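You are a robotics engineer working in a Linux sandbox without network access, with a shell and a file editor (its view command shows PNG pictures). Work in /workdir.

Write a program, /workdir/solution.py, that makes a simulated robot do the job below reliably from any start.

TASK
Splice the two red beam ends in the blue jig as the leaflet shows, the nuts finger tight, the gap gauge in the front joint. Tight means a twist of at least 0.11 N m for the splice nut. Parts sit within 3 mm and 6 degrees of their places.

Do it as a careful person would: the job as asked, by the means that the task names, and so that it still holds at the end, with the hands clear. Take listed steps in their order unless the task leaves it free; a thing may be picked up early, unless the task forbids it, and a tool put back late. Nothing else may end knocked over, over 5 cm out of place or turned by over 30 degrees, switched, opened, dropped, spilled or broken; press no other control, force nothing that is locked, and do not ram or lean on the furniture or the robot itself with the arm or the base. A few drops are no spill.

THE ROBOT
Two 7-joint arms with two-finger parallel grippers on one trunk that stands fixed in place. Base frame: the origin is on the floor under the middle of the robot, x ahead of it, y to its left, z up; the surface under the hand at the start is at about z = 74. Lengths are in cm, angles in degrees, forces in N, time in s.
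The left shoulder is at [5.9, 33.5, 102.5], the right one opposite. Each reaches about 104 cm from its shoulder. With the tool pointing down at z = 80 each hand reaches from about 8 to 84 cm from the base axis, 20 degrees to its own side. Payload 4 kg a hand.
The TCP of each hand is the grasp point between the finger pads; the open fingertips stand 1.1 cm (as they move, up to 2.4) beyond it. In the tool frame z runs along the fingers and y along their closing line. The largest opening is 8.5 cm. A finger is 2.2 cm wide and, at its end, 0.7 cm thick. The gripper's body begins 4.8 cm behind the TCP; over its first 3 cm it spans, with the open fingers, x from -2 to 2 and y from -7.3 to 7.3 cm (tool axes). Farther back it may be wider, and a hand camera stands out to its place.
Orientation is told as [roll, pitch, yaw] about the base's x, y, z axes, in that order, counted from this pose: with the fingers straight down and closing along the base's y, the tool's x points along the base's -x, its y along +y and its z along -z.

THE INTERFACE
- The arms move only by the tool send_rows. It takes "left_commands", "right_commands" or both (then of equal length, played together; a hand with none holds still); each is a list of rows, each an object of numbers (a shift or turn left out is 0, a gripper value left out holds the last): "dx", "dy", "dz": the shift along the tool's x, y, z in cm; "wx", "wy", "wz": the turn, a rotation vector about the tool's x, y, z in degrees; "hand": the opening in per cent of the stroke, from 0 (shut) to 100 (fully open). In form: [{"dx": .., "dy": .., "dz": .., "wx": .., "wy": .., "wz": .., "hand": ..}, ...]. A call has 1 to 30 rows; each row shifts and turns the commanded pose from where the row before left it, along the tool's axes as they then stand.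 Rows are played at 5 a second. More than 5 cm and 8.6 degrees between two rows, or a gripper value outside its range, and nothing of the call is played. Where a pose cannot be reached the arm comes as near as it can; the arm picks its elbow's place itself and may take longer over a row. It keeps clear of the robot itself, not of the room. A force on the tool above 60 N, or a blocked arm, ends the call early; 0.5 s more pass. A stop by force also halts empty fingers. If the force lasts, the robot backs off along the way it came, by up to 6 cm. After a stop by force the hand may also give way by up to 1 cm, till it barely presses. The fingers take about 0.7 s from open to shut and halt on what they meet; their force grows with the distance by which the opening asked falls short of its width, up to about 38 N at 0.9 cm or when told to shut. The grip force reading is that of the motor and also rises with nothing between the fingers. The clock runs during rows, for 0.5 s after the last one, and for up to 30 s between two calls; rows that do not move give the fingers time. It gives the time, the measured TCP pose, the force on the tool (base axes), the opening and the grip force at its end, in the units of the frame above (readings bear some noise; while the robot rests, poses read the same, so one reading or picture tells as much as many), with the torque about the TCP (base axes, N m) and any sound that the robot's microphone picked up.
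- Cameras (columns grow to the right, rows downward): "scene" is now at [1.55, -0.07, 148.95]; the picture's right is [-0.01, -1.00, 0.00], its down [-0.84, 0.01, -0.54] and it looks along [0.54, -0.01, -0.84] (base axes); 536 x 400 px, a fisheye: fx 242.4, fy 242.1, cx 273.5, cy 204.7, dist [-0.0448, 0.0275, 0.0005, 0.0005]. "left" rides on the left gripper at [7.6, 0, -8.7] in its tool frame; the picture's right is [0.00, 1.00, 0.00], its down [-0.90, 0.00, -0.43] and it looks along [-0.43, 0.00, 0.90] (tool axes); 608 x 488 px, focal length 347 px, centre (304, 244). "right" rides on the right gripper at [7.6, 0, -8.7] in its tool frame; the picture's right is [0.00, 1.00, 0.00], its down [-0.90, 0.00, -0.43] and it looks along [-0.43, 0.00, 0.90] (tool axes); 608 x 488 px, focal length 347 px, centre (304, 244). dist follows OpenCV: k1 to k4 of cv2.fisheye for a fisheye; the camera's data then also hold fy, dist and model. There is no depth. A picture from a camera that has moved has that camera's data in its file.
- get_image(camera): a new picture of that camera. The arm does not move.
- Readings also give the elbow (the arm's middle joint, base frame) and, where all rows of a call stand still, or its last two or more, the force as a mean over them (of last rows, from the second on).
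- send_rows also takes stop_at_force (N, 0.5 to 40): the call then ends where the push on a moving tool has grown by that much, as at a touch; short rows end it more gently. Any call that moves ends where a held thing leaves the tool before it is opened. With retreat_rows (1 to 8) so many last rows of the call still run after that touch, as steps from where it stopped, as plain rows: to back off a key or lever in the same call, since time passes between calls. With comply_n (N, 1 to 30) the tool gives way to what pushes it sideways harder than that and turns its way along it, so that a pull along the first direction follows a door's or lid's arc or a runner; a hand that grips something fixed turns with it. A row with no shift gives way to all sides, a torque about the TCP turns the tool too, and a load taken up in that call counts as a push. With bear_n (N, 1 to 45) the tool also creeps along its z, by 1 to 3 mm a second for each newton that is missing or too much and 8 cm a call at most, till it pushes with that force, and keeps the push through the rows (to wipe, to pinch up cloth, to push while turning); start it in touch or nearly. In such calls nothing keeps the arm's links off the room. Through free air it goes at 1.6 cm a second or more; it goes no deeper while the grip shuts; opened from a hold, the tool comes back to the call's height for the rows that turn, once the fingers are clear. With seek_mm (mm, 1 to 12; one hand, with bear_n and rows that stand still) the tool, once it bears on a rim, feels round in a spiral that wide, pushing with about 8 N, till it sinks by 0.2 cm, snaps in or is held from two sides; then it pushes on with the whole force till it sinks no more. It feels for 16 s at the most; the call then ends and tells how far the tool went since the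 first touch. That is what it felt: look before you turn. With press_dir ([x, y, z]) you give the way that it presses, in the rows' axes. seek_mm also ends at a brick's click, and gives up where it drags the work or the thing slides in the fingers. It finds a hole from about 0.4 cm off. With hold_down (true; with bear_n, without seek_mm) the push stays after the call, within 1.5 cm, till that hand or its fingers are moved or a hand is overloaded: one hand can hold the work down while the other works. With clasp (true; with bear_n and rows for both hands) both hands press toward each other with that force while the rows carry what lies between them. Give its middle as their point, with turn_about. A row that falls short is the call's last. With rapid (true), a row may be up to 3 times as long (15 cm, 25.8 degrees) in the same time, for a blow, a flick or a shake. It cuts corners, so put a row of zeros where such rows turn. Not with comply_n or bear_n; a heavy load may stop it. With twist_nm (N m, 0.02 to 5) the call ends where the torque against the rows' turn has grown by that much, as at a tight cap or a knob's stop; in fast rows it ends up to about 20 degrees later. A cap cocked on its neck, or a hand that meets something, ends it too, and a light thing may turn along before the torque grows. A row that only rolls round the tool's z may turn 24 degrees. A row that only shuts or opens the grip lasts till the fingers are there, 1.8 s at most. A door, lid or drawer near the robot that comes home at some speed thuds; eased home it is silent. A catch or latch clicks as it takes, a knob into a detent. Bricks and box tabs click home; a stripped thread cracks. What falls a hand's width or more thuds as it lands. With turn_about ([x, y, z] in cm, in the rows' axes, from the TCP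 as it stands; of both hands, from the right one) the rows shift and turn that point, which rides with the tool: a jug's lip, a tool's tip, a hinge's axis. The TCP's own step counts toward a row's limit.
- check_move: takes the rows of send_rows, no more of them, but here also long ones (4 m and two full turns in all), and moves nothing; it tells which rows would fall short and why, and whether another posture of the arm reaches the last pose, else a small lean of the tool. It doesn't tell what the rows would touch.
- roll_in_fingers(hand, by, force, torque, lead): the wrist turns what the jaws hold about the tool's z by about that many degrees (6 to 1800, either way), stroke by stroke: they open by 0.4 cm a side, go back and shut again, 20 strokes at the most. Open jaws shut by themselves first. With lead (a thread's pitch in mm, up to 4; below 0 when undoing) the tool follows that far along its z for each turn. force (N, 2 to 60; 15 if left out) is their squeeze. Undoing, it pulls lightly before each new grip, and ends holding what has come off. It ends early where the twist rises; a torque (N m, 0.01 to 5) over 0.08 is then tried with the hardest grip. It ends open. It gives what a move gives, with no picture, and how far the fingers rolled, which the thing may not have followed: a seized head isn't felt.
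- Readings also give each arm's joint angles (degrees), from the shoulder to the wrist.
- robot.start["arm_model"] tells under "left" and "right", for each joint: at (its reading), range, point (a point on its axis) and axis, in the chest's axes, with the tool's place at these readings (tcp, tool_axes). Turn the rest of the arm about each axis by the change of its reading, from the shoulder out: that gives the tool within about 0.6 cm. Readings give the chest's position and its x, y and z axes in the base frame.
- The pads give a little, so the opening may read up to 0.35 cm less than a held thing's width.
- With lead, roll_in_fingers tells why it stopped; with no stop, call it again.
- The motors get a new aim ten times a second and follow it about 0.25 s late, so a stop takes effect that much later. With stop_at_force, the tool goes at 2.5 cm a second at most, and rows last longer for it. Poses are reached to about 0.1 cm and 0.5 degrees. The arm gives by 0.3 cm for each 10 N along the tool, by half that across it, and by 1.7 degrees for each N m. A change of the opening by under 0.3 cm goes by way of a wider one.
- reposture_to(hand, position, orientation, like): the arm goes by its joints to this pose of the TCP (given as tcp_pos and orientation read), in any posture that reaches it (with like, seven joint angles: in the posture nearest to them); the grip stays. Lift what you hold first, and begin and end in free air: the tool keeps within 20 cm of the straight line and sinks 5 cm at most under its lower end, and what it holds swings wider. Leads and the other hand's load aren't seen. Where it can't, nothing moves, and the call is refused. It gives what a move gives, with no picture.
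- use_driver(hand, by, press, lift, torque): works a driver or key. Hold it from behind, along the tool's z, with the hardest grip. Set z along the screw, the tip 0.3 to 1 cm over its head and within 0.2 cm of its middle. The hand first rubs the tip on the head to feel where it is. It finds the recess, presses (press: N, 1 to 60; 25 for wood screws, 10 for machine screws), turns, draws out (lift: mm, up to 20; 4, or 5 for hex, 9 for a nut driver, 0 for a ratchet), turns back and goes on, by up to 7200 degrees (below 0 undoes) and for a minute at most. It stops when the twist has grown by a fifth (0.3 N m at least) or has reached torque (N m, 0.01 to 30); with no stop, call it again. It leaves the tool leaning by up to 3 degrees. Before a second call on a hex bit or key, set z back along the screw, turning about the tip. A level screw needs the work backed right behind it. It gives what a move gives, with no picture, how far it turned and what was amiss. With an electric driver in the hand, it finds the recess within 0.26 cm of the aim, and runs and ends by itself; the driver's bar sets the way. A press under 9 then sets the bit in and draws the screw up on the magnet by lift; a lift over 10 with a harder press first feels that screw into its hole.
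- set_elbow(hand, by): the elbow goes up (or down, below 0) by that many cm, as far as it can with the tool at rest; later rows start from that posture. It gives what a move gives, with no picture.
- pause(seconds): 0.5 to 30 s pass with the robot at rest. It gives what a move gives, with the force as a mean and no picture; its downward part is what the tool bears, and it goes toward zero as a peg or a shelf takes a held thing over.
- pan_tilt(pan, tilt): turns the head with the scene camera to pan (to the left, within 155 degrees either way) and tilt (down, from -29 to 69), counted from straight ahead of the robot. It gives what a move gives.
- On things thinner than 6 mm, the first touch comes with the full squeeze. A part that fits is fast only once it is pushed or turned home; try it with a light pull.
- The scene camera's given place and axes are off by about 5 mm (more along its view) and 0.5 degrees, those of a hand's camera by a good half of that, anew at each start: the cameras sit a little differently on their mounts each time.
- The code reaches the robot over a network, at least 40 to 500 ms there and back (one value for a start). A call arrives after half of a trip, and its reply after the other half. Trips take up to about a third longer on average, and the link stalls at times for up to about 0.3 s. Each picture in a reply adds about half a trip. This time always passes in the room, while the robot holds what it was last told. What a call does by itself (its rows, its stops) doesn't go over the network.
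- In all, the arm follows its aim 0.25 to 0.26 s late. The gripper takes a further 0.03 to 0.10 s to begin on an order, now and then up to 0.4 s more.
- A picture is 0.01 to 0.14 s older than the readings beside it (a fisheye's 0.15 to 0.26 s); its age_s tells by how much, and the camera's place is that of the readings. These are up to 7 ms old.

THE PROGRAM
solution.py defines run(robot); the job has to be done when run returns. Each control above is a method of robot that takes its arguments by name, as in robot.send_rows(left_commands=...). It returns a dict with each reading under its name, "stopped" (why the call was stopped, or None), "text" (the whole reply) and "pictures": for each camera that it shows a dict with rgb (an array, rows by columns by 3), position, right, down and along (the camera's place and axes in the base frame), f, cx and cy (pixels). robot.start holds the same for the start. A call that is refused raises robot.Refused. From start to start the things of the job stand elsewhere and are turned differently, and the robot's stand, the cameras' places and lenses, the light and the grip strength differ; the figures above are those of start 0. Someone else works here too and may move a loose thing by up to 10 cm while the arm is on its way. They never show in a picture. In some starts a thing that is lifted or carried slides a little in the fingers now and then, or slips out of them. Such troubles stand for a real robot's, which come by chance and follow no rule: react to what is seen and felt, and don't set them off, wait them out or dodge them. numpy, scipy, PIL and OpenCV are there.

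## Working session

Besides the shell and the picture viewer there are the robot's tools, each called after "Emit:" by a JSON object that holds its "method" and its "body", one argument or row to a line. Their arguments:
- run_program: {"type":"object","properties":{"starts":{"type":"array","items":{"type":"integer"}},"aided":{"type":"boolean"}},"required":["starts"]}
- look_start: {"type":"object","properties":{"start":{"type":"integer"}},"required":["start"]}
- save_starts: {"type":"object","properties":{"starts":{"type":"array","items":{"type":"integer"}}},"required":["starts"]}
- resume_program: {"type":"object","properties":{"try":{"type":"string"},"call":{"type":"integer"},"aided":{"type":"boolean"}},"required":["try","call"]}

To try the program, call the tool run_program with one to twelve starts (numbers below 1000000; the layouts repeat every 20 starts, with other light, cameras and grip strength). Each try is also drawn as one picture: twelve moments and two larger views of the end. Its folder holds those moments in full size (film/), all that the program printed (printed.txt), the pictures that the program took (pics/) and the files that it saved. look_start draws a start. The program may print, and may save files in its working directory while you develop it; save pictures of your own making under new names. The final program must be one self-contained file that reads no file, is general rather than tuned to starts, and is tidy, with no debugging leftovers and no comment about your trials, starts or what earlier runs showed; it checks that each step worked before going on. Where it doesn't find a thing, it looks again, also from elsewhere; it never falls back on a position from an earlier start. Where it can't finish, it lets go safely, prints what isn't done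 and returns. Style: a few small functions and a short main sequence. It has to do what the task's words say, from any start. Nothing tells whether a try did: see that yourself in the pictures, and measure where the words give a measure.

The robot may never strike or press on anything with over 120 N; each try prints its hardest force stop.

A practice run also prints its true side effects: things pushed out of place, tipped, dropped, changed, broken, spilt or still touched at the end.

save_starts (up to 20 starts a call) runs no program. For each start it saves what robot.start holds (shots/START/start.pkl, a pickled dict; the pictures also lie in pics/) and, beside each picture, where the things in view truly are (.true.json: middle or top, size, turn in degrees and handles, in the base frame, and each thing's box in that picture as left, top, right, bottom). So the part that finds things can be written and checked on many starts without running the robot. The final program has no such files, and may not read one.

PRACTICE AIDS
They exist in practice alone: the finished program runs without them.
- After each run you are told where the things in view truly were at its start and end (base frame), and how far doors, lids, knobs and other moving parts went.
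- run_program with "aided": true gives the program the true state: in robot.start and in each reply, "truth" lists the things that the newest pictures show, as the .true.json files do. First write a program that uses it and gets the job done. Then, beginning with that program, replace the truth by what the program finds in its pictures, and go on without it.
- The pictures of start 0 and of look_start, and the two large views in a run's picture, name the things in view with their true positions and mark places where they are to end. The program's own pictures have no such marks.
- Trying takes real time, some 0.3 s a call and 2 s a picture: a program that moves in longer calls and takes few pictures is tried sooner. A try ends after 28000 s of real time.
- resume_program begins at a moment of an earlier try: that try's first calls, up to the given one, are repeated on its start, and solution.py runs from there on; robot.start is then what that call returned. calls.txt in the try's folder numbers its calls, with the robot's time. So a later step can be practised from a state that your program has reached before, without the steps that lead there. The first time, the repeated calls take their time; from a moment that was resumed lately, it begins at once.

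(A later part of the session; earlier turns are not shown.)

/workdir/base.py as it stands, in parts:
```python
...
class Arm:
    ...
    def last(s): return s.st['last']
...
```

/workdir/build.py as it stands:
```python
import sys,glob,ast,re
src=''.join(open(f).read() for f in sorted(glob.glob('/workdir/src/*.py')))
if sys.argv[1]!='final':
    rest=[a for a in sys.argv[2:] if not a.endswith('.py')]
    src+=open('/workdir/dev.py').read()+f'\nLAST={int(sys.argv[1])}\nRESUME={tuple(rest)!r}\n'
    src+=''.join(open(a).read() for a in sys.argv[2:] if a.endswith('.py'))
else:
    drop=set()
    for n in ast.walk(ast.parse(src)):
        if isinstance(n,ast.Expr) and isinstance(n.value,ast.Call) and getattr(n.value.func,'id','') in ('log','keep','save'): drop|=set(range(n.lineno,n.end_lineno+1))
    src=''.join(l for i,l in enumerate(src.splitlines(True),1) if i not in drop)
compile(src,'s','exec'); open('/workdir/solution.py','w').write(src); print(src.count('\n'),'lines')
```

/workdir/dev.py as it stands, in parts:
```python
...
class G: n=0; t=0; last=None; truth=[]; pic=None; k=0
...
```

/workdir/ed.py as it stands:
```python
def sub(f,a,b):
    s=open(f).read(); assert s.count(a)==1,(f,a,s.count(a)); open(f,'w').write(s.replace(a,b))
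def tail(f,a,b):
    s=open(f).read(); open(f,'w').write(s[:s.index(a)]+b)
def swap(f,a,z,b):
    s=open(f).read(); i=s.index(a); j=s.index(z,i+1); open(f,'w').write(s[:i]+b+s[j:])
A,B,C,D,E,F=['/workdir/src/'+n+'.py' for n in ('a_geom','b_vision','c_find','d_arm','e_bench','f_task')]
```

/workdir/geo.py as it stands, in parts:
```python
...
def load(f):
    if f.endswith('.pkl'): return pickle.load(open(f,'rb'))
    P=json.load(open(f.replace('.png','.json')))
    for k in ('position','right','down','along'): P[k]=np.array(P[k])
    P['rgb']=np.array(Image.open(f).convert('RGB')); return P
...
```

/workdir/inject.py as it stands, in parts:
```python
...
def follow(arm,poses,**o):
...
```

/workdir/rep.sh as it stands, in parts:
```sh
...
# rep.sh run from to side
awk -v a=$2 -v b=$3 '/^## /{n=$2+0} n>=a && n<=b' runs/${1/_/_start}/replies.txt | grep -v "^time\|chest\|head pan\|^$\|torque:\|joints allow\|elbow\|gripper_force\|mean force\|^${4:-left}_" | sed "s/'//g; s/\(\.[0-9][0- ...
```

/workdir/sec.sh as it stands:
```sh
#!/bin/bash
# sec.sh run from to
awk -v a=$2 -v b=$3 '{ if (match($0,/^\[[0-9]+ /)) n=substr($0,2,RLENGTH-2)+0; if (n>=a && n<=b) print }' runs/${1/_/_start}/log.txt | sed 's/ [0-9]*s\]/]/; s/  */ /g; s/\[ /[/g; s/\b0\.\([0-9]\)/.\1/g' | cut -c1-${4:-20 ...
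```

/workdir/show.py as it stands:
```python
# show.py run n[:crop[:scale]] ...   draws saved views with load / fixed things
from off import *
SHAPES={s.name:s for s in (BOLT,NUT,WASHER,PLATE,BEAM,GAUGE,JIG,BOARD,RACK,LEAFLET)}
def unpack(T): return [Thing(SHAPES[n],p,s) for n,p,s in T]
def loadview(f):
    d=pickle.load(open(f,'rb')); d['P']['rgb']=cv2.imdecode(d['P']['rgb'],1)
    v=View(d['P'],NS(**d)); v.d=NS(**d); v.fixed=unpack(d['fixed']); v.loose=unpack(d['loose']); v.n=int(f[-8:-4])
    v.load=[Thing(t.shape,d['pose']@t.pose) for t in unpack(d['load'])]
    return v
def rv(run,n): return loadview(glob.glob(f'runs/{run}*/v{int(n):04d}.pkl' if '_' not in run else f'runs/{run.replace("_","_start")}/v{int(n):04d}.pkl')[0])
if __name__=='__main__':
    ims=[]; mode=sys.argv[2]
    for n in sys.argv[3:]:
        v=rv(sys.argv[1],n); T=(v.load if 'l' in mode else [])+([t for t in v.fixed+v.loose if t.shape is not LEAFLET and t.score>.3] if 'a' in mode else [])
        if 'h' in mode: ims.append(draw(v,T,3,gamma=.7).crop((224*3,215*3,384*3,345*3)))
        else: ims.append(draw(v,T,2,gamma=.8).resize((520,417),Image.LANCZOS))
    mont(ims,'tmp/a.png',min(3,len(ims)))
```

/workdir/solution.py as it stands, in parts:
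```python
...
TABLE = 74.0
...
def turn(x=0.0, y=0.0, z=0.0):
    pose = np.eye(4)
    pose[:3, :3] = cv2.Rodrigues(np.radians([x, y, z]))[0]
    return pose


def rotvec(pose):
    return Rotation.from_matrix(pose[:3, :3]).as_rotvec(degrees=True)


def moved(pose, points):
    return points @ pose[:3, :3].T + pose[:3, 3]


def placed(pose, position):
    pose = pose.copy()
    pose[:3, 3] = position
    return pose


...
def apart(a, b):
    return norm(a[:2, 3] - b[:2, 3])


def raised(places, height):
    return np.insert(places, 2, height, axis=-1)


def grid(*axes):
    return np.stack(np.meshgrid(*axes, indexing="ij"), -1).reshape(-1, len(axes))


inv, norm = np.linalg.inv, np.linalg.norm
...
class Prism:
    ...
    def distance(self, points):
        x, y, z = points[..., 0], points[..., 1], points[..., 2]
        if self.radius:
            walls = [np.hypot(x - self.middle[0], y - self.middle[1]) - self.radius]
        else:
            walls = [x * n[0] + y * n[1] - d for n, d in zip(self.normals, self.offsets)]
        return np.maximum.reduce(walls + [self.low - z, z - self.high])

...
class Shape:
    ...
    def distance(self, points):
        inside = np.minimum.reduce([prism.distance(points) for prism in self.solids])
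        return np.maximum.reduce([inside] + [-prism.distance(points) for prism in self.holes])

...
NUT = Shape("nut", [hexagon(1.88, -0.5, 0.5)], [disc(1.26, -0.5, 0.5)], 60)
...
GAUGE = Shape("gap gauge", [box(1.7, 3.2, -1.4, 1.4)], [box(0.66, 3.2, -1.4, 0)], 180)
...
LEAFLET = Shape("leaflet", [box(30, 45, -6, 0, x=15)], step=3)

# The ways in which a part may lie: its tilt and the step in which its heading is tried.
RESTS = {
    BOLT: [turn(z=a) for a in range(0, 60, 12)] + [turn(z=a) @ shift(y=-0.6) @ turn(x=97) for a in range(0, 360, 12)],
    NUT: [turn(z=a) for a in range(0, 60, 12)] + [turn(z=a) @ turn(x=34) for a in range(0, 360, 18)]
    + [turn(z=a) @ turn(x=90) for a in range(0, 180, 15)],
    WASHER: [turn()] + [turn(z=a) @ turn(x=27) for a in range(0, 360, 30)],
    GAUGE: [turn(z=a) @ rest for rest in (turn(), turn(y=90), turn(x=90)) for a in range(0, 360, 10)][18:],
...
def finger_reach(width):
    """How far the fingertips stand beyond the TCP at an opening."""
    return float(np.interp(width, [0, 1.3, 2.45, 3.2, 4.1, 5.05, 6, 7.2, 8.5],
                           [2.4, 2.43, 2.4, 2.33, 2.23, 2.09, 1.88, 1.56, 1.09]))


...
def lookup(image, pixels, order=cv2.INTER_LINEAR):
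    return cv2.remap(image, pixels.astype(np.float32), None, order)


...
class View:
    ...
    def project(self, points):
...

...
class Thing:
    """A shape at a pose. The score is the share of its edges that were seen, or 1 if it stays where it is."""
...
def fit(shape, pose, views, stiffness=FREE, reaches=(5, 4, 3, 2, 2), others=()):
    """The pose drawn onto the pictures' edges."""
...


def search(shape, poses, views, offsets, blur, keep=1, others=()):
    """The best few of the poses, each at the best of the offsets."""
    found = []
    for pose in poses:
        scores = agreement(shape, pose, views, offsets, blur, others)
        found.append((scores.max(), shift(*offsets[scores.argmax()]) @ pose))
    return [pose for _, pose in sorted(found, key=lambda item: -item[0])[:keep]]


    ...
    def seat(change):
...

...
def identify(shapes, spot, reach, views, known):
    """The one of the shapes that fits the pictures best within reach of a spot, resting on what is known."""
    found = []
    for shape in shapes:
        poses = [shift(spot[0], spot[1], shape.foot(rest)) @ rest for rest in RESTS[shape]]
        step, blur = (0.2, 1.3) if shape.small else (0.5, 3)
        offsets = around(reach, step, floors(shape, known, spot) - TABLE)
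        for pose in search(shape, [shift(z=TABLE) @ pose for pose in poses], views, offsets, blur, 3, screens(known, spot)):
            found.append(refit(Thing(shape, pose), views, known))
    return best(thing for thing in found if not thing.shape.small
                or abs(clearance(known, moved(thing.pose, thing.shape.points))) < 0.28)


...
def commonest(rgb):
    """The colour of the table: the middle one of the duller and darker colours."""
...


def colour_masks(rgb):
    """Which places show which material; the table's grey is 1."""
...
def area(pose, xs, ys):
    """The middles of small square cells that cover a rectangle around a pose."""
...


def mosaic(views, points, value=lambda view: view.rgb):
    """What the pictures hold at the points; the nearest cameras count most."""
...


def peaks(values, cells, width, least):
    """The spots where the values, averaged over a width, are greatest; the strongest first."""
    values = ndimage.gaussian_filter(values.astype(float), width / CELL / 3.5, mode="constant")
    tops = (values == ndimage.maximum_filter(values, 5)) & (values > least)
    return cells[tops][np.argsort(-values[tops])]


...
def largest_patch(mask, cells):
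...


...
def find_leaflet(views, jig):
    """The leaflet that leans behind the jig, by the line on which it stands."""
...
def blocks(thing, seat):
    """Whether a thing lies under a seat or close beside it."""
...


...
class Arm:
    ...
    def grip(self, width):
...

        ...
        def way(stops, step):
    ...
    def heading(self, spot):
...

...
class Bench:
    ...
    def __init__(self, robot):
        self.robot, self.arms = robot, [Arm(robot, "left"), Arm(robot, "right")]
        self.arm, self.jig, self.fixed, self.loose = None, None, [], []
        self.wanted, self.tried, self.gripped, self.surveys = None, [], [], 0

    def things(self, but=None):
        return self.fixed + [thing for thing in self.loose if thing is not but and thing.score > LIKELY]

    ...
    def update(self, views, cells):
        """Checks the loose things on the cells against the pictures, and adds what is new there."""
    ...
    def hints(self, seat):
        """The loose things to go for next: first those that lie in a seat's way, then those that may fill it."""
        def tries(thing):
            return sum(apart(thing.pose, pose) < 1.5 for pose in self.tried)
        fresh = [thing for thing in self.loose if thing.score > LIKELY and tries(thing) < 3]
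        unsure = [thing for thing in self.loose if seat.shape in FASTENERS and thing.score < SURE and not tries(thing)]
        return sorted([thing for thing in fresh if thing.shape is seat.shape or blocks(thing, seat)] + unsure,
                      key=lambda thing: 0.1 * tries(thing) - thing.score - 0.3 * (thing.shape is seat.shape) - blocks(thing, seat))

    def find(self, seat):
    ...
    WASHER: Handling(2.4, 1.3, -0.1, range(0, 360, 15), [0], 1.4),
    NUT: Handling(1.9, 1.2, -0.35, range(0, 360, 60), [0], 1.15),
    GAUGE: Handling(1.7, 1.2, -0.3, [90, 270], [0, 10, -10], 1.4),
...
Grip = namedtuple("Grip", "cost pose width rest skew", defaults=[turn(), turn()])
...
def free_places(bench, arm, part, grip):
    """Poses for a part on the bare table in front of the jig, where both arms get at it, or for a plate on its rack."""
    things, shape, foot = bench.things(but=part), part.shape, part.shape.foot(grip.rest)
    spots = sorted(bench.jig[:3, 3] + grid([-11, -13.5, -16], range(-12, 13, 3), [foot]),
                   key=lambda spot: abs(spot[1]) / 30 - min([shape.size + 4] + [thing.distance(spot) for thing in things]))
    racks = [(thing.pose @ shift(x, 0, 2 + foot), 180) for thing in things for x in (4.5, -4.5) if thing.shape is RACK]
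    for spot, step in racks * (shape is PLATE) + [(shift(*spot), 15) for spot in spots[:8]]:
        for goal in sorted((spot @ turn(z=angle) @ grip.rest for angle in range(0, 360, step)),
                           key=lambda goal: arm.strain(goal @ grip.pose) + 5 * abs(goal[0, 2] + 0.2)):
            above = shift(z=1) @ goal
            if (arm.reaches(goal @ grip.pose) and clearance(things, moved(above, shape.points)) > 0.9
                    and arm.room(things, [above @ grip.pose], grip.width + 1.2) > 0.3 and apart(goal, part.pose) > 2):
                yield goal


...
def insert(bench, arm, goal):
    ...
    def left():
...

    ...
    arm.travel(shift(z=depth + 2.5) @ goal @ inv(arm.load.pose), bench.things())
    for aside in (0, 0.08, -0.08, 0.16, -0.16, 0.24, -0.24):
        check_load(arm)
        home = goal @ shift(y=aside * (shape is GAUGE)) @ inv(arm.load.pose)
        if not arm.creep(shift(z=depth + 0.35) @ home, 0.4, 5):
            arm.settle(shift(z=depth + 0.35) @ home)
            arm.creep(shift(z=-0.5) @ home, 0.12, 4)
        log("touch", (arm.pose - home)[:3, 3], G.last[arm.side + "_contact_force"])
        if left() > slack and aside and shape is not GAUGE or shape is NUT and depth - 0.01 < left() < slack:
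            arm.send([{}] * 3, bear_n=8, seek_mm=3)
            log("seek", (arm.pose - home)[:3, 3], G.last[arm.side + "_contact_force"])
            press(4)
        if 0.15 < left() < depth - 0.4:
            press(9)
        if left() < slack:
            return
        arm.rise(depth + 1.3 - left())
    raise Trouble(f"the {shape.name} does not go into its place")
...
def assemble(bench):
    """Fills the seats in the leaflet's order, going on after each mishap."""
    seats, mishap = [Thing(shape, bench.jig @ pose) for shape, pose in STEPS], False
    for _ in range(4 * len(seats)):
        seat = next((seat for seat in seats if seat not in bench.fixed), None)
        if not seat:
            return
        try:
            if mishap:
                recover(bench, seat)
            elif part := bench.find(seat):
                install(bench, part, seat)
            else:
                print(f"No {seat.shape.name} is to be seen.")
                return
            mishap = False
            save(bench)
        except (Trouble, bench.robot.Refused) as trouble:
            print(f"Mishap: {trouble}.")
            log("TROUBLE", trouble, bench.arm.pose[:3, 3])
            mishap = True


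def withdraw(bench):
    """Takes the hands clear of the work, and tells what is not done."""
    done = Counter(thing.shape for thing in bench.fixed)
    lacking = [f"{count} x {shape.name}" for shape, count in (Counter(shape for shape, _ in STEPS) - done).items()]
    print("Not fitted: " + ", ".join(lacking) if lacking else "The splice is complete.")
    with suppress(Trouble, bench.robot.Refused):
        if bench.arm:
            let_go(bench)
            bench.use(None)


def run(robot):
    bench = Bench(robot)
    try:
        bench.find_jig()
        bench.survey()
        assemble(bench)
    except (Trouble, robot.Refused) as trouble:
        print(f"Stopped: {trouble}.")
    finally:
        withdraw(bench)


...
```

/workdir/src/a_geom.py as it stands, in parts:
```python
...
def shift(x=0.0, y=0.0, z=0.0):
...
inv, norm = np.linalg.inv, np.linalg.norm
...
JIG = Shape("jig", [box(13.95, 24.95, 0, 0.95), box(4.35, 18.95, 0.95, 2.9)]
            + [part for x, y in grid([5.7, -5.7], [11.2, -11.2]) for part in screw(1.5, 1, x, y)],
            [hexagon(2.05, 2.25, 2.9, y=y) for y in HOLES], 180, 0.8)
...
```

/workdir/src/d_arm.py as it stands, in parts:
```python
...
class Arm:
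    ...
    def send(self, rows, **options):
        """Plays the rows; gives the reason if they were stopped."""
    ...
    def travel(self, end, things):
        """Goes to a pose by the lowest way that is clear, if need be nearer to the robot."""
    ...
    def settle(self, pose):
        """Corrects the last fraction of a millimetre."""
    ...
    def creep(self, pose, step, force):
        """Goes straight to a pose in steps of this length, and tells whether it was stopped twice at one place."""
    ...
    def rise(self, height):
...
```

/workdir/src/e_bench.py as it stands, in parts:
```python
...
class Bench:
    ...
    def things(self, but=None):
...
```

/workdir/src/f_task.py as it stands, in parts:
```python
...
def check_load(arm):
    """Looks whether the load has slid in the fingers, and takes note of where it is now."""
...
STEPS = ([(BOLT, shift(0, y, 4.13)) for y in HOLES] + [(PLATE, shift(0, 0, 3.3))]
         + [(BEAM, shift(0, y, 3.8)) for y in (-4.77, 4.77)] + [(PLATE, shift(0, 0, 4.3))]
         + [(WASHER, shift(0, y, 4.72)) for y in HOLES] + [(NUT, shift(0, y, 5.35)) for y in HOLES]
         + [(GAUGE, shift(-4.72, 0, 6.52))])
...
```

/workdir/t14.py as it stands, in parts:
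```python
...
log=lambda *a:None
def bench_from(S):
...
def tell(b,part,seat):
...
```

```bash
cd /workdir && ./sec.sh 021_26 611 620 125;  ./sec.sh 021_26 888 1030 125 | grep "truth\|touch" | cut -c1-70 | paste - - | head -14; cat > t23.py <<'E'
import glob,re,numpy as np
for f in sorted(glob.glob('runs/01[3-9]*/log.txt')):
    cur=None; seq=[]
    for l in open(f):
        if 'FOUND' in l: cur='FOUND gap' in l
        m=re.match(r'\[(\d+) .*\] (touch|seek) \[([^\]]*)\]',l)
        if cur and m: seq.append(m[2][0]+m[3].split()[2])
    if seq: print(f[5:-8],*seq)
E
python t23.py; grep -A1 "^## 6[789] \|^## 7[01] " runs/021_start26/replies.txt | head -0;  grep -A9 "^## 6\(19\|20\) " runs/021_start26/replies.txt | grep "##\|right_tcp\|stopped" | cut -c1-200
```

```text
[611] FOUND nut [39.12 4.05 74.5 ] 29.22 .00 .51 fit ('right', -33, 0, 0, 1.9, 3.1)
[614] last look [-.03 .01] .55
[619] down [.01 -.04 .03]
[620] gripped .00 [-.9, -.7, -.8]
[620] TROUBLE the fingers missed the nut [39.1 4.03 76.59]
[892] truth-believed [-0. .02 .03] yaw .20 tilt 0	[895] touch [.04 -.01 1.32] [.1, -.6, .1]
[898] truth-believed [.09 .03 .04] yaw -2.24 tilt 0	[905] touch [.06 .07 1.09] [1.2, .3, .6]
[908] truth-believed [-.13 .03 .02] yaw 1.96 tilt 0	[913] touch [-.02 -.07 1.09] [-.4, .1, 1.0]
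[916] truth-believed [.07 .06 .03] yaw -1.33 tilt 0	[920] touch [-.06 -.01 1.12] [1.2, .7, 1.3]
[923] truth-believed [.07 .04 -.03] yaw -1.72 tilt 0	[927] touch [.01 .05 1.11] [.6, .0, .8]
[930] truth-believed [-.04 .02 .06] yaw 1.13 tilt 0	[933] touch [.01 .04 1.12] [-.7, .5, 2.0]
[936] truth-believed [.01 -.06 .01] yaw -.18 tilt 1	[940] touch [.04 -.06 1.08] [-.3, .6, .3]
[944] truth-believed [-.05 .01 -.03] yaw .91 tilt 0	[988] truth-believed [.04 .02 .05] yaw -.20 tilt 0
[993] touch [-.03 -.07 1.1 ] [.0, .6, -.4]	[996] truth-believed [.01 -.07 .08] yaw -.89 tilt 0
[1000] touch [.02 .06 1.01] [-.2, .3, .3]	[1003] truth-believed [-.01 -.09 -.01] yaw -.23 tilt 0
[1006] touch [-.03 .04 1.1 ] [.8, -.4, .3]	[1009] truth-believed [.03 -.03 -.01] yaw -.56 tilt 0
[1014] touch [-.02 .02 1.08] [-.3, .1, .5]	[1017] truth-believed [.05 -.02 .03] yaw -.86 tilt 0
[1025] touch [-.04 -.07 -.03] [2.0, -1.0, 1.3]	
015_start20 t0.24 t0.24
015_start21 t0.01
015_start23 t0.01
015_start24 t1.05 t1.33 t1.24 t1.24 t1.24 t1.11 t0.02
015_start27 t-0.09
015_start32 t0.
015_start33 t1.24 t1.11 t1.13 t1.13 t1.12 t0.01
015_start34 t-0.01
015_start37 t0.03
015_start39 t1.18 t1.09 t0.01
016_start10 t0.01
016_start28 t1.14 t1.1 t0.02
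016_start5 t0.02
017_start11 t0.
017_start18 t1.14 t1.12 t0.03
019_start22 t0.01
019_start25 t0.
019_start26 t1.1 t1.09 t1.11 t1.12 t1.11 t1.11 t1.11 t0.02
019_start29 t-0.
019_start30 t0.
019_start31 t0.98 t0.98 t0.99 t0.99 t-0.06
019_start35 t-0.
019_start38 t0.02
019_start48 t1.14 t0.03
019_start5 t0.02
019_start53 t0.03
## 619 send_rows {'right_commands': (7, {'dx': -0.0005383060220793823, 'dy': -0.002179613256345192, 'dz': 0.10260504781442137, 'wx': 0.016666714048077933, 'wy': 4.235830734931975e-06, 'wz': -0.0291233
## 620 send_rows {'right_commands': (2, {'hand': 0.0})}
```

```bash
cd /workdir && export OMP_NUM_THREADS=1 OPENBLAS_NUM_THREADS=1; python - <<'E'
from show import *
np.set_printoptions(precision=3,suppress=True)
for n in (614,626):
    v=rv('021_26',n)
    for T in v.d.truth:
        if 'nut' in T['name'] and T['centre'][1]>0: print(n,{k:T[k] for k in T if k in('centre','yaw','tilt','size')})
for n in (892,898,908,916,923,930,936,988,996,1003,1009,1017,1032):
    v=rv('021_26',n); s=''
    for T in v.d.truth:
        if 'gauge' in T['name'] or n in(892,1032) and 'beam' in T['name']: s+=f" {T['name'][:4]} {T['centre']} {T['yaw']} {T['tilt']}"
    print(n,s,(np.array([T['centre'] for T in v.d.truth if 'gauge' in T['name']][0])-v.tool[:3,3]))
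print([ (t.shape.name,t.pose[:3,3]) for t in v.fixed if t.shape is JIG])
E
python show.py 021_26 l 898 908 1017
```

```text
614 {'centre': [39.1, 4.0, 74.5], 'size': [1.9, 2.2, 1.0], 'yaw': -61.0, 'tilt': 0}
892  beam [55.0, -0.3, 77.8] 90.0 0 beam [55.0, -9.7, 77.8] 90.0 0 gap  [50.2, -5.0, 84.5] -90.0 0 [-0.01 -0.02 -2.18]
898  gap  [50.4, -5.0, 83.3] -92.0 0 [ 0.04  0.   -2.17]
908  gap  [50.2, -4.8, 83.2] -88.0 0 [-0.04  0.03 -2.19]
916  gap  [50.3, -5.1, 83.3] -91.0 0 [ 0.06  0.04 -2.18]
923  gap  [50.3, -4.8, 83.1] -92.0 0 [ 0.05  0.03 -2.24]
930  gap  [50.2, -5.1, 83.2] -89.0 0 [ 0.    0.03 -2.15]
936  gap  [50.4, -4.8, 83.2] -90.0 1 [ 0.05 -0.06 -2.2 ]
988  gap  [50.3, -4.9, 84.6] 90.0 0 [ 0.05 -0.09 -2.12]
996  gap  [50.3, -5.1, 83.2] 89.0 0 [ 0.01 -0.11 -2.09]
1003  gap  [50.3, -5.1, 83.2] 90.0 0 [-0.01 -0.14 -2.18]
1009  gap  [50.3, -5.0, 83.2] 89.0 0 [ 0.01 -0.08 -2.18]
1017  gap  [50.2, -5.2, 83.2] 89.0 0 [ 0.04 -0.06 -2.14]
1032  beam [55.0, -0.3, 77.8] 90.0 0 beam [55.0, -9.7, 77.8] 90.0 0 gap  [50.2, -5.0, 80.5] 90.0 0 [-0.19  0.01 -9.1 ]
[('jig', array([55.   , -4.997, 74.   ]))]
```

View /workdir/tmp/a.png

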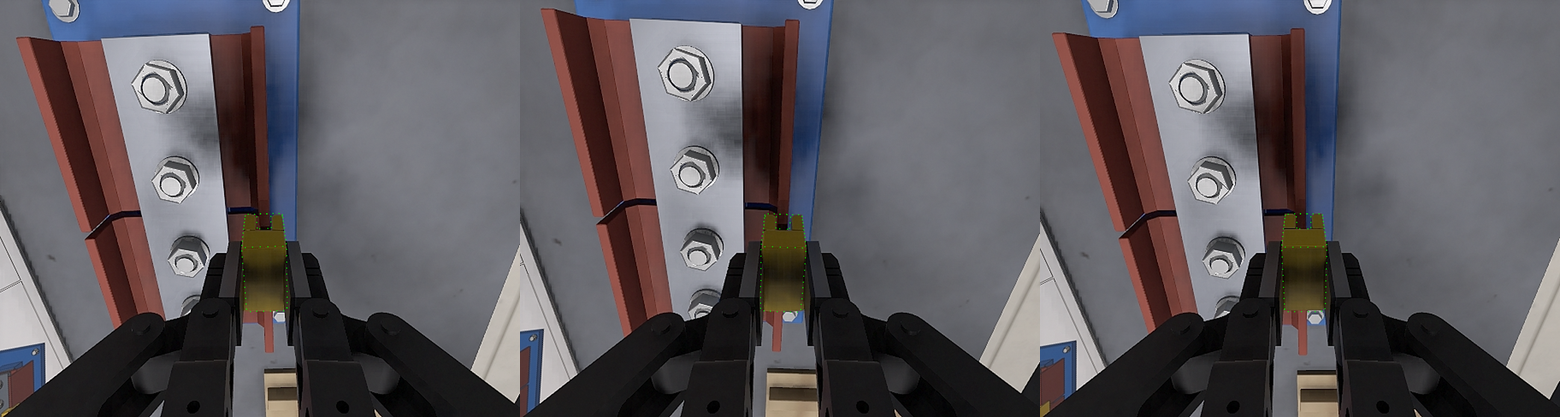

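```bash
cd /workdir && cat > inj3.py <<'E'

STEPS[12:16]=[]
def insert(bench,arm,goal):
    depth=1.4
    arm.travel(shift(z=depth + 2.5) @ goal @ inv(arm.load.pose), bench.things())
    for opts in (dict(bear_n=4,stop_at_force=8),dict(bear_n=4,comply_n=4),dict(bear_n=6,seek_mm=3)):
      for aside in (0.15,-0.15):
        check_load(arm)
        home = goal @ shift(y=aside) @ inv(arm.load.pose)
        arm.creep(shift(z=depth + 0.35) @ home, 0.4, 5); arm.settle(shift(z=depth + 0.35) @ home); arm.creep(shift(z=-0.5) @ home, 0.12, 4)
        log("touch",aside, (arm.pose - home)[:3, 3], G.last[arm.side + "_contact_force"])
        try:
            if 'seek_mm' in opts: r=arm.send([{}]*3,**opts)
            else: r=arm.follow([shift(*goal[:3, 1] * s) @ arm.pose for s in np.interp(np.arange(30),[2,10,29],[0,.3,-.3])], **opts)
            log("slide",opts,r,(arm.pose - home)[:3, 3], G.last[arm.side + "_contact_force"])
        except arm.robot.Refused as e: log('refused',e)
        arm.creep(shift(z=home[2,3]-arm.pose[2,3]-0.5) @ arm.pose, 0.12, 4)
        log("press",(arm.pose - home)[:3, 3], G.last[arm.side + "_contact_force"])
        arm.rise(depth + 1.3 - arm.pose[2,3]+home[2,3])
    raise StopIteration
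E
python build.py 99 019_start26 549 inj3.py
```

```text
1364 lines
```

Emit:
{"method": "resume_program", "body": {
  "try": "019_start26",
  "call": 549,
  "aided": true
}}

```text
start 26: the program ran to its end; ended at 996 s after 101 calls; force stops 0; side effects: none; picture: runs/022_start26/film.png
truly, at the start (base frame, cm): splice bolt middle [40.0, -10.4, 75.9], turned 115.0 degrees; splice washer middle [43.8, -26.0, 75.7], turned -90.0 degrees; splice bolt middle [36.3, -34.8, 75.9], turned 110.0 degrees; splice washer middle [43.8, -31.0, 75.7], turned -90.0 degrees; splice bolt middle [66.6, -33.9, 75.9], turned -84.0 degrees; splice washer middle [48.6, -38.4, 74.9], turned -85.0 degrees; splice bolt middle [46.0, -9.8, 75.9], turned 175.0 degrees; splice washer middle [43.8, -41.0, 75.7], turned -90.0 degrees; cover plate middle [39.0, 22.0, 76.3], turned -90.0 degrees; beam end middle [60.8, 35.0, 76.7], turned -162.0 degrees; cover plate middle [48.0, 22.0, 76.3], turned -90.0 degrees; beam end middle [59.7, 15.7, 76.7], turned -117.0 degrees; gap gauge middle [43.4, -3.0, 75.4], turned -112.0 degrees; splice nut middle [44.4, -19.6, 74.5], turned 25.0 degrees; splice nut middle [51.3, -26.1, 75.3], turned -92.0 degrees; splice nut middle [53.0, -33.4, 75.3], turned -46.0 degrees
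truly, at the end (base frame, cm): beam end middle [54.9, -0.2, 77.8], turned 89.0 degrees; cover plate middle [54.9, -5.1, 78.3], turned 90.0 degrees; beam end middle [55.0, -9.8, 77.8], turned 92.0 degrees; gap gauge middle [41.4, 1.0, 75.4], turned -46.0 degrees; splice nut middle [44.8, -46.0, 75.0], turned -83.0 degrees
Not fitted: 1 x gap gauge
```

```bash
cd /workdir && ./sec.sh 022_26 550 1100 250 | grep -v "in hand\|last look\|down \[" | sed 's/; the commanded pose is now the measured one//' | cut -c1-200
```

```text
[558] FOUND gap gauge [43.35 -2.99 75.4 ] -21.15 .00 .60 fit ('right', -39, 0, 0, 1.7, 2.9)
[566] gripped 1.67 [-.7, -.5, -.3]
[570] truth-believed [-.04 -.05 -.01] yaw -.28 tilt 0
[573] touch .15 [.06 -.06 1.09] [2.4, -.4, .7]
[574] slide {'bear_n': 4, 'stop_at_force': 8} None [.07 -.24 .85] [.7, .4, -.1]
[576] press [.05 -.26 .02] [1.2, .6, 1.6]
[579] truth-believed [-0. .06 .06] yaw -1.98 tilt 0
[587] touch -.15 [.05 .03 .02] [.6, -.2, .1]
[588] slide {'bear_n': 4, 'stop_at_force': 8} None [.06 .01 -.01] [-.9, 1.8, 4.0]
[590] press [.01 -.05 .01] [.4, 2.4, 1.6]
[593] truth-believed [.03 .07 -0. ] yaw -.08 tilt 0
[600] touch .15 [.03 -.02 1.37] [-.7, -.9, .1]
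[601] slide {'bear_n': 4, 'comply_n': 4} None [-.05 -.09 1.09] [-1.0, .5, 4.1]
[604] press [-.03 -.22 .03] [.0, -.4, 1.0]
[607] truth-believed [-.02 -.02 -.03] yaw .26 tilt 0
[614] touch -.15 [-.04 .09 .02] [-.5, -.1, .4]
[615] slide {'bear_n': 4, 'comply_n': 4} None [-.01 -0. -.01] [.1, 2.2, 3.9]
[617] press [-.05 -.11 .02] [1.0, 1.8, .6]
[620] truth-believed [-.06 -.02 -.04] yaw -1.21 tilt 0
[624] touch .15 [-.1 .07 1.09] [-.4, .5, .8]
[625] stopped: stopped in row 3 (right hand): it sank and bears again, or is held from two sides
[625] slide {'bear_n': 6, 'seek_mm': 3} stopped in row 3 (right hand): it sank and bears again, or is held from two sides [-.09 -.24 .01] [.1, -.1, 1.7]
[627] press [-.09 -.23 .01] [.9, -.3, 1.1]
[630] truth-believed [.01 .06 -0. ] yaw .91 tilt 0
[633] touch -.15 [-.06 .01 .03] [.6, .6, .3]
[634] stopped: stopped in row 3 (right hand): it sank and bears again, or is held from two sides
[634] slide {'bear_n': 6, 'seek_mm': 3} stopped in row 3 (right hand): it sank and bears again, or is held from two sides [-.28 -.19 .02] [-.1, -.4, .7]
[636] press [-.29 -.18 0. ] [.9, .7, 1.3]
[640] truth-believed [.02 .07 .02] yaw 1.08 tilt 0
```

```bash
cd /workdir && sed -i "s/runs\/01\[3-9\]\*/runs\/0[01]*/" t23.py && python t23.py | grep " s"; ./sec.sh 015_20 0 2000 120 | grep -A14 "FOUND gap" | cut -c1-110 | grep -v "last\|down"
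```

```text
011_start2 t1.13 t1.15 s1.05 t1.05 t1.15 s1.02 t1.05 t1.18 t1.14 s0.44 t0.22
[738] FOUND gap gauge [43.96 -11.63 75.4 ] -64.52 .00 .61 fit ('right', -39, 0, 0, 1.7, 2.9)
[741] TROUBLE the gap gauge is no longer there [43.86 -11.7 82.59]
[751] === STATE 16 cpu 114 wall 3457
[760] FOUND gap gauge [41.03 -19.98 75.4 ] -60.49 .00 .60 fit ('right', -39, 0, 0, 1.7, 2.9)
[770] gripped 1.71 [.7 1.6 -.1]
[774] truth-believed [-.02 .02 -.17] yaw .27 tilt 1
[774] in hand 1.67 kept [-0. .05 -0. ] .35 slid [.01 -.01 .3 ] [0. -4. 1.] .41
[777] touch [.03 -.02 .24] [.2 -1.2 1.7]
[779] touch [.06 .06 .24] [.1 .2 .7]
[788] placed gap gauge [.05 .12 -.02] [-1. -0. -1.] .61
[788] truth-believed [.01 .11 -.02] yaw -.98 tilt 0
[788] === STATE 17 cpu 115 wall 3542
[791] END
```

```bash
cd /workdir && python - <<'E'
from ed import *
sub(F,'''        if left() > slack and aside and shape is not GAUGE or shape is NUT and depth - 0.01 < left() < slack:
''','''        if (aside and left() > slack) or (shape is NUT and depth < left() < slack):
''')
sub(F,'[0], 1.15),','[0], 1.14),')
sub(E,'''        self.wanted, self.tried, self.gripped, self.surveys = None, [], [], 0

''','''        self.wanted, self.tried, self.gripped, self.surveys = None, [], [], 0
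        self.mishaps = Trouble, robot.Refused, ValueError, cv2.error  # the last two: too little in a picture

''')
sub(F,'except (Trouble, bench.robot.Refused) as trouble:','except bench.mishaps as trouble:')
sub(F,'suppress(Trouble, bench.robot.Refused)','suppress(*bench.mishaps)')
sub(F,'except (Trouble, robot.Refused) as trouble:','except bench.mishaps as trouble:')
E
python build.py final; awk 'length>120{print FILENAME":"FNR": "length": "$0}' solution.py
```

```text
1266 lines
solution.py:192: 127: ASKEW = [turn(z=a) @ turn(x=b) @ turn(y=c) for a, b, c in grid(range(0, 180, 6), [*range(-40, 41, 10), 90], range(0, 180, 15))]
solution.py:279: 123:             cv2.polylines(self.free, np.stack([middles - along, middles + along], 1).round().astype(np.int32), False, 0, 3)
solution.py:306: 125:         merit = (aligned & (at >= before) & (at > after) & (at > 2.5)) * at / (at + 10) * np.exp(-(steps[1:-1] / reach) ** 2)
solution.py:469: 124:         for pose in search(shape, [shift(z=TABLE) @ pose for pose in poses], views, offsets, blur, 3, screens(known, spot)):
solution.py:509: 122:     weights = [(lookup(view.free, view.project(points)) * (30 / norm(points - view.pose[:3, 3], axis=2)) ** 10)[..., None]
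solution.py:511: 122:     total = sum(weight * np.atleast_3d(lookup(value(view), view.project(points))) for view, weight in zip(views, weights))
solution.py:566: 125:     across = largest_patch(colour_masks(mosaic(views, moved(pose, raised(sheet, 0))) / commonest(rgb))[LEAFLET], sheet)[:, 1]
solution.py:881: 131:                       key=lambda thing: 0.1 * tries(thing) - thing.score - 0.3 * (thing.shape is seat.shape) - blocks(thing, seat))
solution.py:884: 129:         """The part to take next for a seat, as seen from close by just now; when no hint is left, the table is surveyed anew."""
solution.py:945: 123:             grips.append(Grip(cost, tips @ shift(z=-finger_reach(held)), held, turn() if rights else placed(part.pose, 0)))
solution.py:964: 122:     """The arm, the grip and the one of the goals that leave the most room at the least cost; a failed grip costs more."""
solution.py:974: 124:                 cost += 25 * sum(apart(way[0], old) < 1.5 and norm(rotvec(inv(old) @ way[0])) < 25 for old in bench.gripped)
solution.py:999: 123:                    key=lambda spot: abs(spot[1]) / 30 - min([shape.size + 4] + [thing.distance(spot) for thing in things]))
solution.py:1162: 126:         seen = fit(seat.shape, seat.pose, views, others=[thing for thing in bench.fixed if apart(thing.pose, seat.pose) < 10])
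solution.py:1165: 127:             bench.loose = [thing for thing in bench.loose if thing.shape is not seat.shape or apart(thing.pose, seen.pose) > 1]
```

```bash
cd /workdir && export OMP_NUM_THREADS=1 OPENBLAS_NUM_THREADS=1; python - <<'E'
from ed import *
sub(A,'ASKEW = [turn(z=a) @ turn(x=b) @ turn(y=c) for a, b, c in','ASKEW = [turn(z=a) @ turn(x=b) @ turn(y=c)\n         for a, b, c in')
sub(B,'''            cv2.polylines(self.free, np.stack([middles - along, middles + along], 1).round().astype(np.int32), False, 0, 3)
''','''            strokes = np.stack([middles - along, middles + along], 1)
            cv2.polylines(self.free, strokes.round().astype(np.int32), False, 0, 3)
''')
sub(B,'''        merit = (aligned & (at >= before) & (at > after) & (at > 2.5)) * at / (at + 10) * np.exp(-(steps[1:-1] / reach) ** 2)
''','''        crest = aligned & (at >= before) & (at > after) & (at > 2.5)
        merit = crest * at / (at + 10) * np.exp(-(steps[1:-1] / reach) ** 2)
''')
sub(C,'''        poses = [shift(spot[0], spot[1], shape.foot(rest)) @ rest for rest in RESTS[shape]]
''','''        poses = [shift(spot[0], spot[1], TABLE + shape.foot(rest)) @ rest for rest in RESTS[shape]]
''')
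sub(C,'search(shape, [shift(z=TABLE) @ pose for pose in poses], views','search(shape, poses, views')
swap(C,'    weights = [(lookup(view.free','\n\ndef peaks','''    total, weights = 0.0, 1e-9
    for view in views:
        pixels, nearness = view.project(points), 30 / norm(points - view.pose[:3, 3], axis=2)
        weight = (lookup(view.free, pixels) * nearness ** 10)[..., None]
        total, weights = total + weight * np.atleast_3d(lookup(value(view), pixels)), weights + weight
    return total / weights
''')
sub(C,'''    across = largest_patch(colour_masks(mosaic(views, moved(pose, raised(sheet, 0))) / commonest(rgb))[LEAFLET], sheet)[:, 1]
''','''    paper = colour_masks(mosaic(views, moved(pose, raised(sheet, 0))) / commonest(rgb))[LEAFLET]
    across = largest_patch(paper, sheet)[:, 1]
''')
sub(E,'''for pose in self.tried)
        fresh''','''for pose in self.tried)

        def promise(thing):
            return blocks(thing, seat) + thing.score + 0.3 * (thing.shape is seat.shape) - 0.1 * tries(thing)

        fresh''')
sub(E,'key=lambda thing: 0.1 * tries(thing) - thing.score - 0.3 * (thing.shape is seat.shape) - blocks(thing, seat))','key=promise, reverse=True)')
sub(E,'"""The part to take next for a seat, as seen from close by just now; when no hint is left, the table is surveyed anew."""','"""The part to take next for a seat, freshly seen; when no hint is left, the table is surveyed anew."""')
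sub(F,'''            grips.append(Grip(cost, tips @ shift(z=-finger_reach(held)), held, turn() if rights else placed(part.pose, 0)))
''','''            rest = turn() if rights else placed(part.pose, 0)
            grips.append(Grip(cost, tips @ shift(z=-finger_reach(held)), held, rest))
''')
sub(F,'"""The arm, the grip and the one of the goals that leave the most room at the least cost; a failed grip costs more."""','"""The arm, grip and goal that leave the most room at the least cost; a grip that has failed costs more."""')
sub(F,'norm(rotvec(inv(old) @ way[0])) < 25 for old in bench.gripped)','norm(rotvec(inv(old) @ way[0])) < 25\n                                 for old in bench.gripped)')
sub(F,'''    things, shape, foot = bench.things(but=part), part.shape, part.shape.foot(grip.rest)
    spots = sorted(bench.jig[:3, 3] + grid([-11, -13.5, -16], range(-12, 13, 3), [foot]),
                   key=lambda spot: abs(spot[1]) / 30 - min([shape.size + 4] + [thing.distance(spot) for thing in things]))
''','''    def crowding(spot):
        return abs(spot[1]) / 30 - min([shape.size + 4] + [thing.distance(spot) for thing in things])

    things, shape, foot = bench.things(but=part), part.shape, part.shape.foot(grip.rest)
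    spots = sorted(bench.jig[:3, 3] + grid([-11, -13.5, -16], range(-12, 13, 3), [foot]), key=crowding)
''')
sub(F,'''        seen = fit(seat.shape, seat.pose, views, others=[thing for thing in bench.fixed if apart(thing.pose, seat.pose) < 10])
''','''        neighbours = [thing for thing in bench.fixed if apart(thing.pose, seat.pose) < 10]
        seen = fit(seat.shape, seat.pose, views, others=neighbours)
''')
sub(F,'''            bench.loose = [thing for thing in bench.loose if thing.shape is not seat.shape or apart(thing.pose, seen.pose) > 1]
''','''            bench.loose = [thing for thing in bench.loose
                           if thing.shape is not seat.shape or apart(thing.pose, seen.pose) > 1]
''')
sub(A,'# The ways in which a part may lie: its tilt and the step in which its heading is tried.','# The ways in which a part may lie, in steps of its heading.')
E
python build.py final; awk 'length>120{print FILENAME":"FNR": "length": "$0}' solution.py; python -m pyflakes solution.py 2>/dev/null; grep -n "log(\|keep(\|save(\|G\.\|open(" solution.py; cat off.py | head -20; cat t16.py | head -30
```

```text
1282 lines
import glob,pickle,time,sys
for f in sorted(f[4:-3] for f in glob.glob('src/*.py')):
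    try: exec(open(f'src/{f}.py').read())
    except FileNotFoundError: pass
from mont import *
from types import SimpleNamespace as NS
np.set_printoptions(suppress=True,precision=2,linewidth=200)
def data(s,verbose=False):
    d=pickle.load(open(glob.glob(f'runs/00[67]_start{s}/data.pkl')[0],'rb')); M={}
    for side in ('left','right'):
        V=[View(P,NS(bias=np.eye(4),mount=np.eye(4),pose=P['tool'],width=8.5)) for P in d['D'] if P['side']==side and (P['tag']=='cal' or P['tag']=='survey' and norm(P['tool'][:2,3]-d['J'][:2])<24)]
        t=time.time();M[side],jig=fit_mount(V,shift(*d['J']))
        if verbose: print(s,side,M[side][:3,3],rotvec(M[side]),jig.pose[:3,3],'%.2f %.2f'%(yaw_of(jig.pose),jig.score),'%.1fs'%(time.time()-t))
    d['jig']=jig; d['V']=[]
    for P in d['D'][1:]:
        v=View(P,NS(bias=np.eye(4),mount=M[P['side']],pose=P['tool'],width=8.5)); v.tag=P['tag']; v.side=P['side']; d['V'].append(v)
    return d
def draw(v,things,sc=3,crop=None,mask=False,gamma=1):
    im=cv2.resize((255*(v.rgb/255)**gamma).astype('uint8'),None,fx=sc,fy=sc,interpolation=cv2.INTER_CUBIC)
    if mask: cv2.drawContours(im,[c*sc for c in cv2.findContours(v.free.astype('uint8'),cv2.RETR_LIST,cv2.CHAIN_APPROX_SIMPLE)[0]],-1,(255,0,255),1)
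from show import *
cv2.setNumThreads(1)
for R in sorted(glob.glob(f'runs/{sys.argv[1]}*')):
    SS=[pickle.load(open(f,'rb')) for f in sorted(glob.glob(R+'/state*.pkl'))]
    def at(k):
        S=next((S for S in SS if sum(n in ('bolt','nut','washer','cover plate','beam end','gap gauge') for n,_,_ in S['fixed'])==k),None)
        if not S: return None,None
        return unpack(S['fixed']),[loadview(f) for f in [f for f in sorted(glob.glob(R+'/v*.pkl')) if int(f[-8:-4])<=S['n']][-2:]]
    J=SS[0]['jig']; out=R[-2:]
    for k in (8,17):
        F,V=at(k)
        if not F: break
        ends=[]
        for t in F:
            if t.shape is BEAM:
                a=fit(BEAM,t.pose,V,LEVEL,others=[x for x in F if x is not t and x.shape in (BEAM,GAUGE,PLATE)])
                y=np.sign((inv(J)@t.pose)[1,3]); p=moved(inv(t.pose)@J,np.array([-4.725,(inv(J)@t.pose)[1,3]-y*4.5,6.55]))
                ends.append(moved(inv(J)@a.pose,p)[:2]+[4.725,0])
        out+=f' | mid {np.mean(ends,0)} diff {ends[1]-ends[0]}'
        if k==17:
            g=fit(GAUGE,F[-1].pose,V,LEVEL,others=[x for x in F if x.shape is BEAM]); out+=f' gauge {(inv(J)@g.pose)[:2,3]+[4.725,0]} {wrap(yaw_of(inv(J)@g.pose),180):.1f}'
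    print(out)
```

```bash
cd /workdir && export OMP_NUM_THREADS=1 OPENBLAS_NUM_THREADS=1; cat > t24.py <<'E'
from t17 import *
R='runs/019_start26'
S=pickle.load(open(sorted(glob.glob(R+'/state*.pkl'))[0],'rb')); b=bench_from(S)
V=[v for v in map(loadview,[f for f in sorted(glob.glob(R+'/v*.pkl')) if int(f[-8:-4])<=S['n']]) if 'calibrate' not in v.d.by]
print(' '.join(f'{t.shape.name[:4]}{t.score*100:.0f}' for t in b.fixed+b.loose), b.fixed[1].pose[:3,3])
b.fixed=b.fixed[:1]+find_leaflet(V,b.jig); b.loose=[]; b.update(V,area(b.jig,(-22,28),(-55,55)))
print(' '.join(f'{t.shape.name[:4]}{t.score*100:.0f}' for t in b.fixed+b.loose), b.fixed[1].pose[:3,3])
for sh,p in STEPS:
    seat=Thing(sh,b.jig@p); print([f'{t.shape.name[:4]}{t.score*100:.0f}' for t in b.hints(seat)],end=' ') if p[1,3] in (0,7.05,4.77) else 0
print(tell(b,b.hints(Thing(NUT,b.jig@STEPS[12][1]))[3],Thing(NUT,b.jig@STEPS[12][1]))[0])
E
python t24.py; cp solution.py old/final_A.py
```

```text
Traceback (most recent call last):
  File "/workdir/t24.py", line 3, in <module>
    S=pickle.load(open(sorted(glob.glob(R+'/state*.pkl'))[0],'rb')); b=bench_from(S)
                                                                       ~~~~~~~~~~^^^
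  File "/workdir/t14.py", line 6, in bench_from
    b=Bench(NS(start={**pickle.load(open('shots/0/start.pkl','rb')),**S['start']})); b.jig=S['jig']; b.fixed=unpack(S['fixed']); b.loose=unpack(S['loose']); b.arm=b.arms[S['arm']]
  File "<string>", line 12, in __init__
AttributeError: 'types.SimpleNamespace' object has no attribute 'Refused'
```

```bash
cd /workdir && export OMP_NUM_THREADS=1 OPENBLAS_NUM_THREADS=1; sed -i 's/b=Bench(NS(start=/b=Bench(NS(Refused=KeyError,start=/' t14.py; python t24.py
```

```text
jig100 leaf100 boar100 rack100 beam60 beam59 gap 60 cove67 cove64 wash70 wash65 wash62 wash62 nut56 nut55 bolt53 nut53 bolt50 bolt49 bolt49 nut38 [70.  2. 74.]
jig100 leaf100 boar100 rack100 beam60 beam59 gap 60 cove67 cove64 wash70 wash65 wash62 wash62 nut56 nut55 bolt53 nut53 bolt50 bolt49 bolt49 nut38 [70.  2. 74.]
['bolt53', 'bolt50', 'bolt49', 'bolt49'] ['cove67', 'cove64'] ['beam60', 'beam59'] ['cove67', 'cove64'] ['wash70', 'wash65', 'wash62', 'wash62'] ['nut56', 'nut55', 'nut53', 'nut38'] ['gap 60'] nut [ 44.83 -46.05  74.98] tilt 88 MOVE right cost -8 lean 48 slant 40 yaw 96 w 2.2/3.4 at [0.4  0.   2.06] rest 0 18s
```

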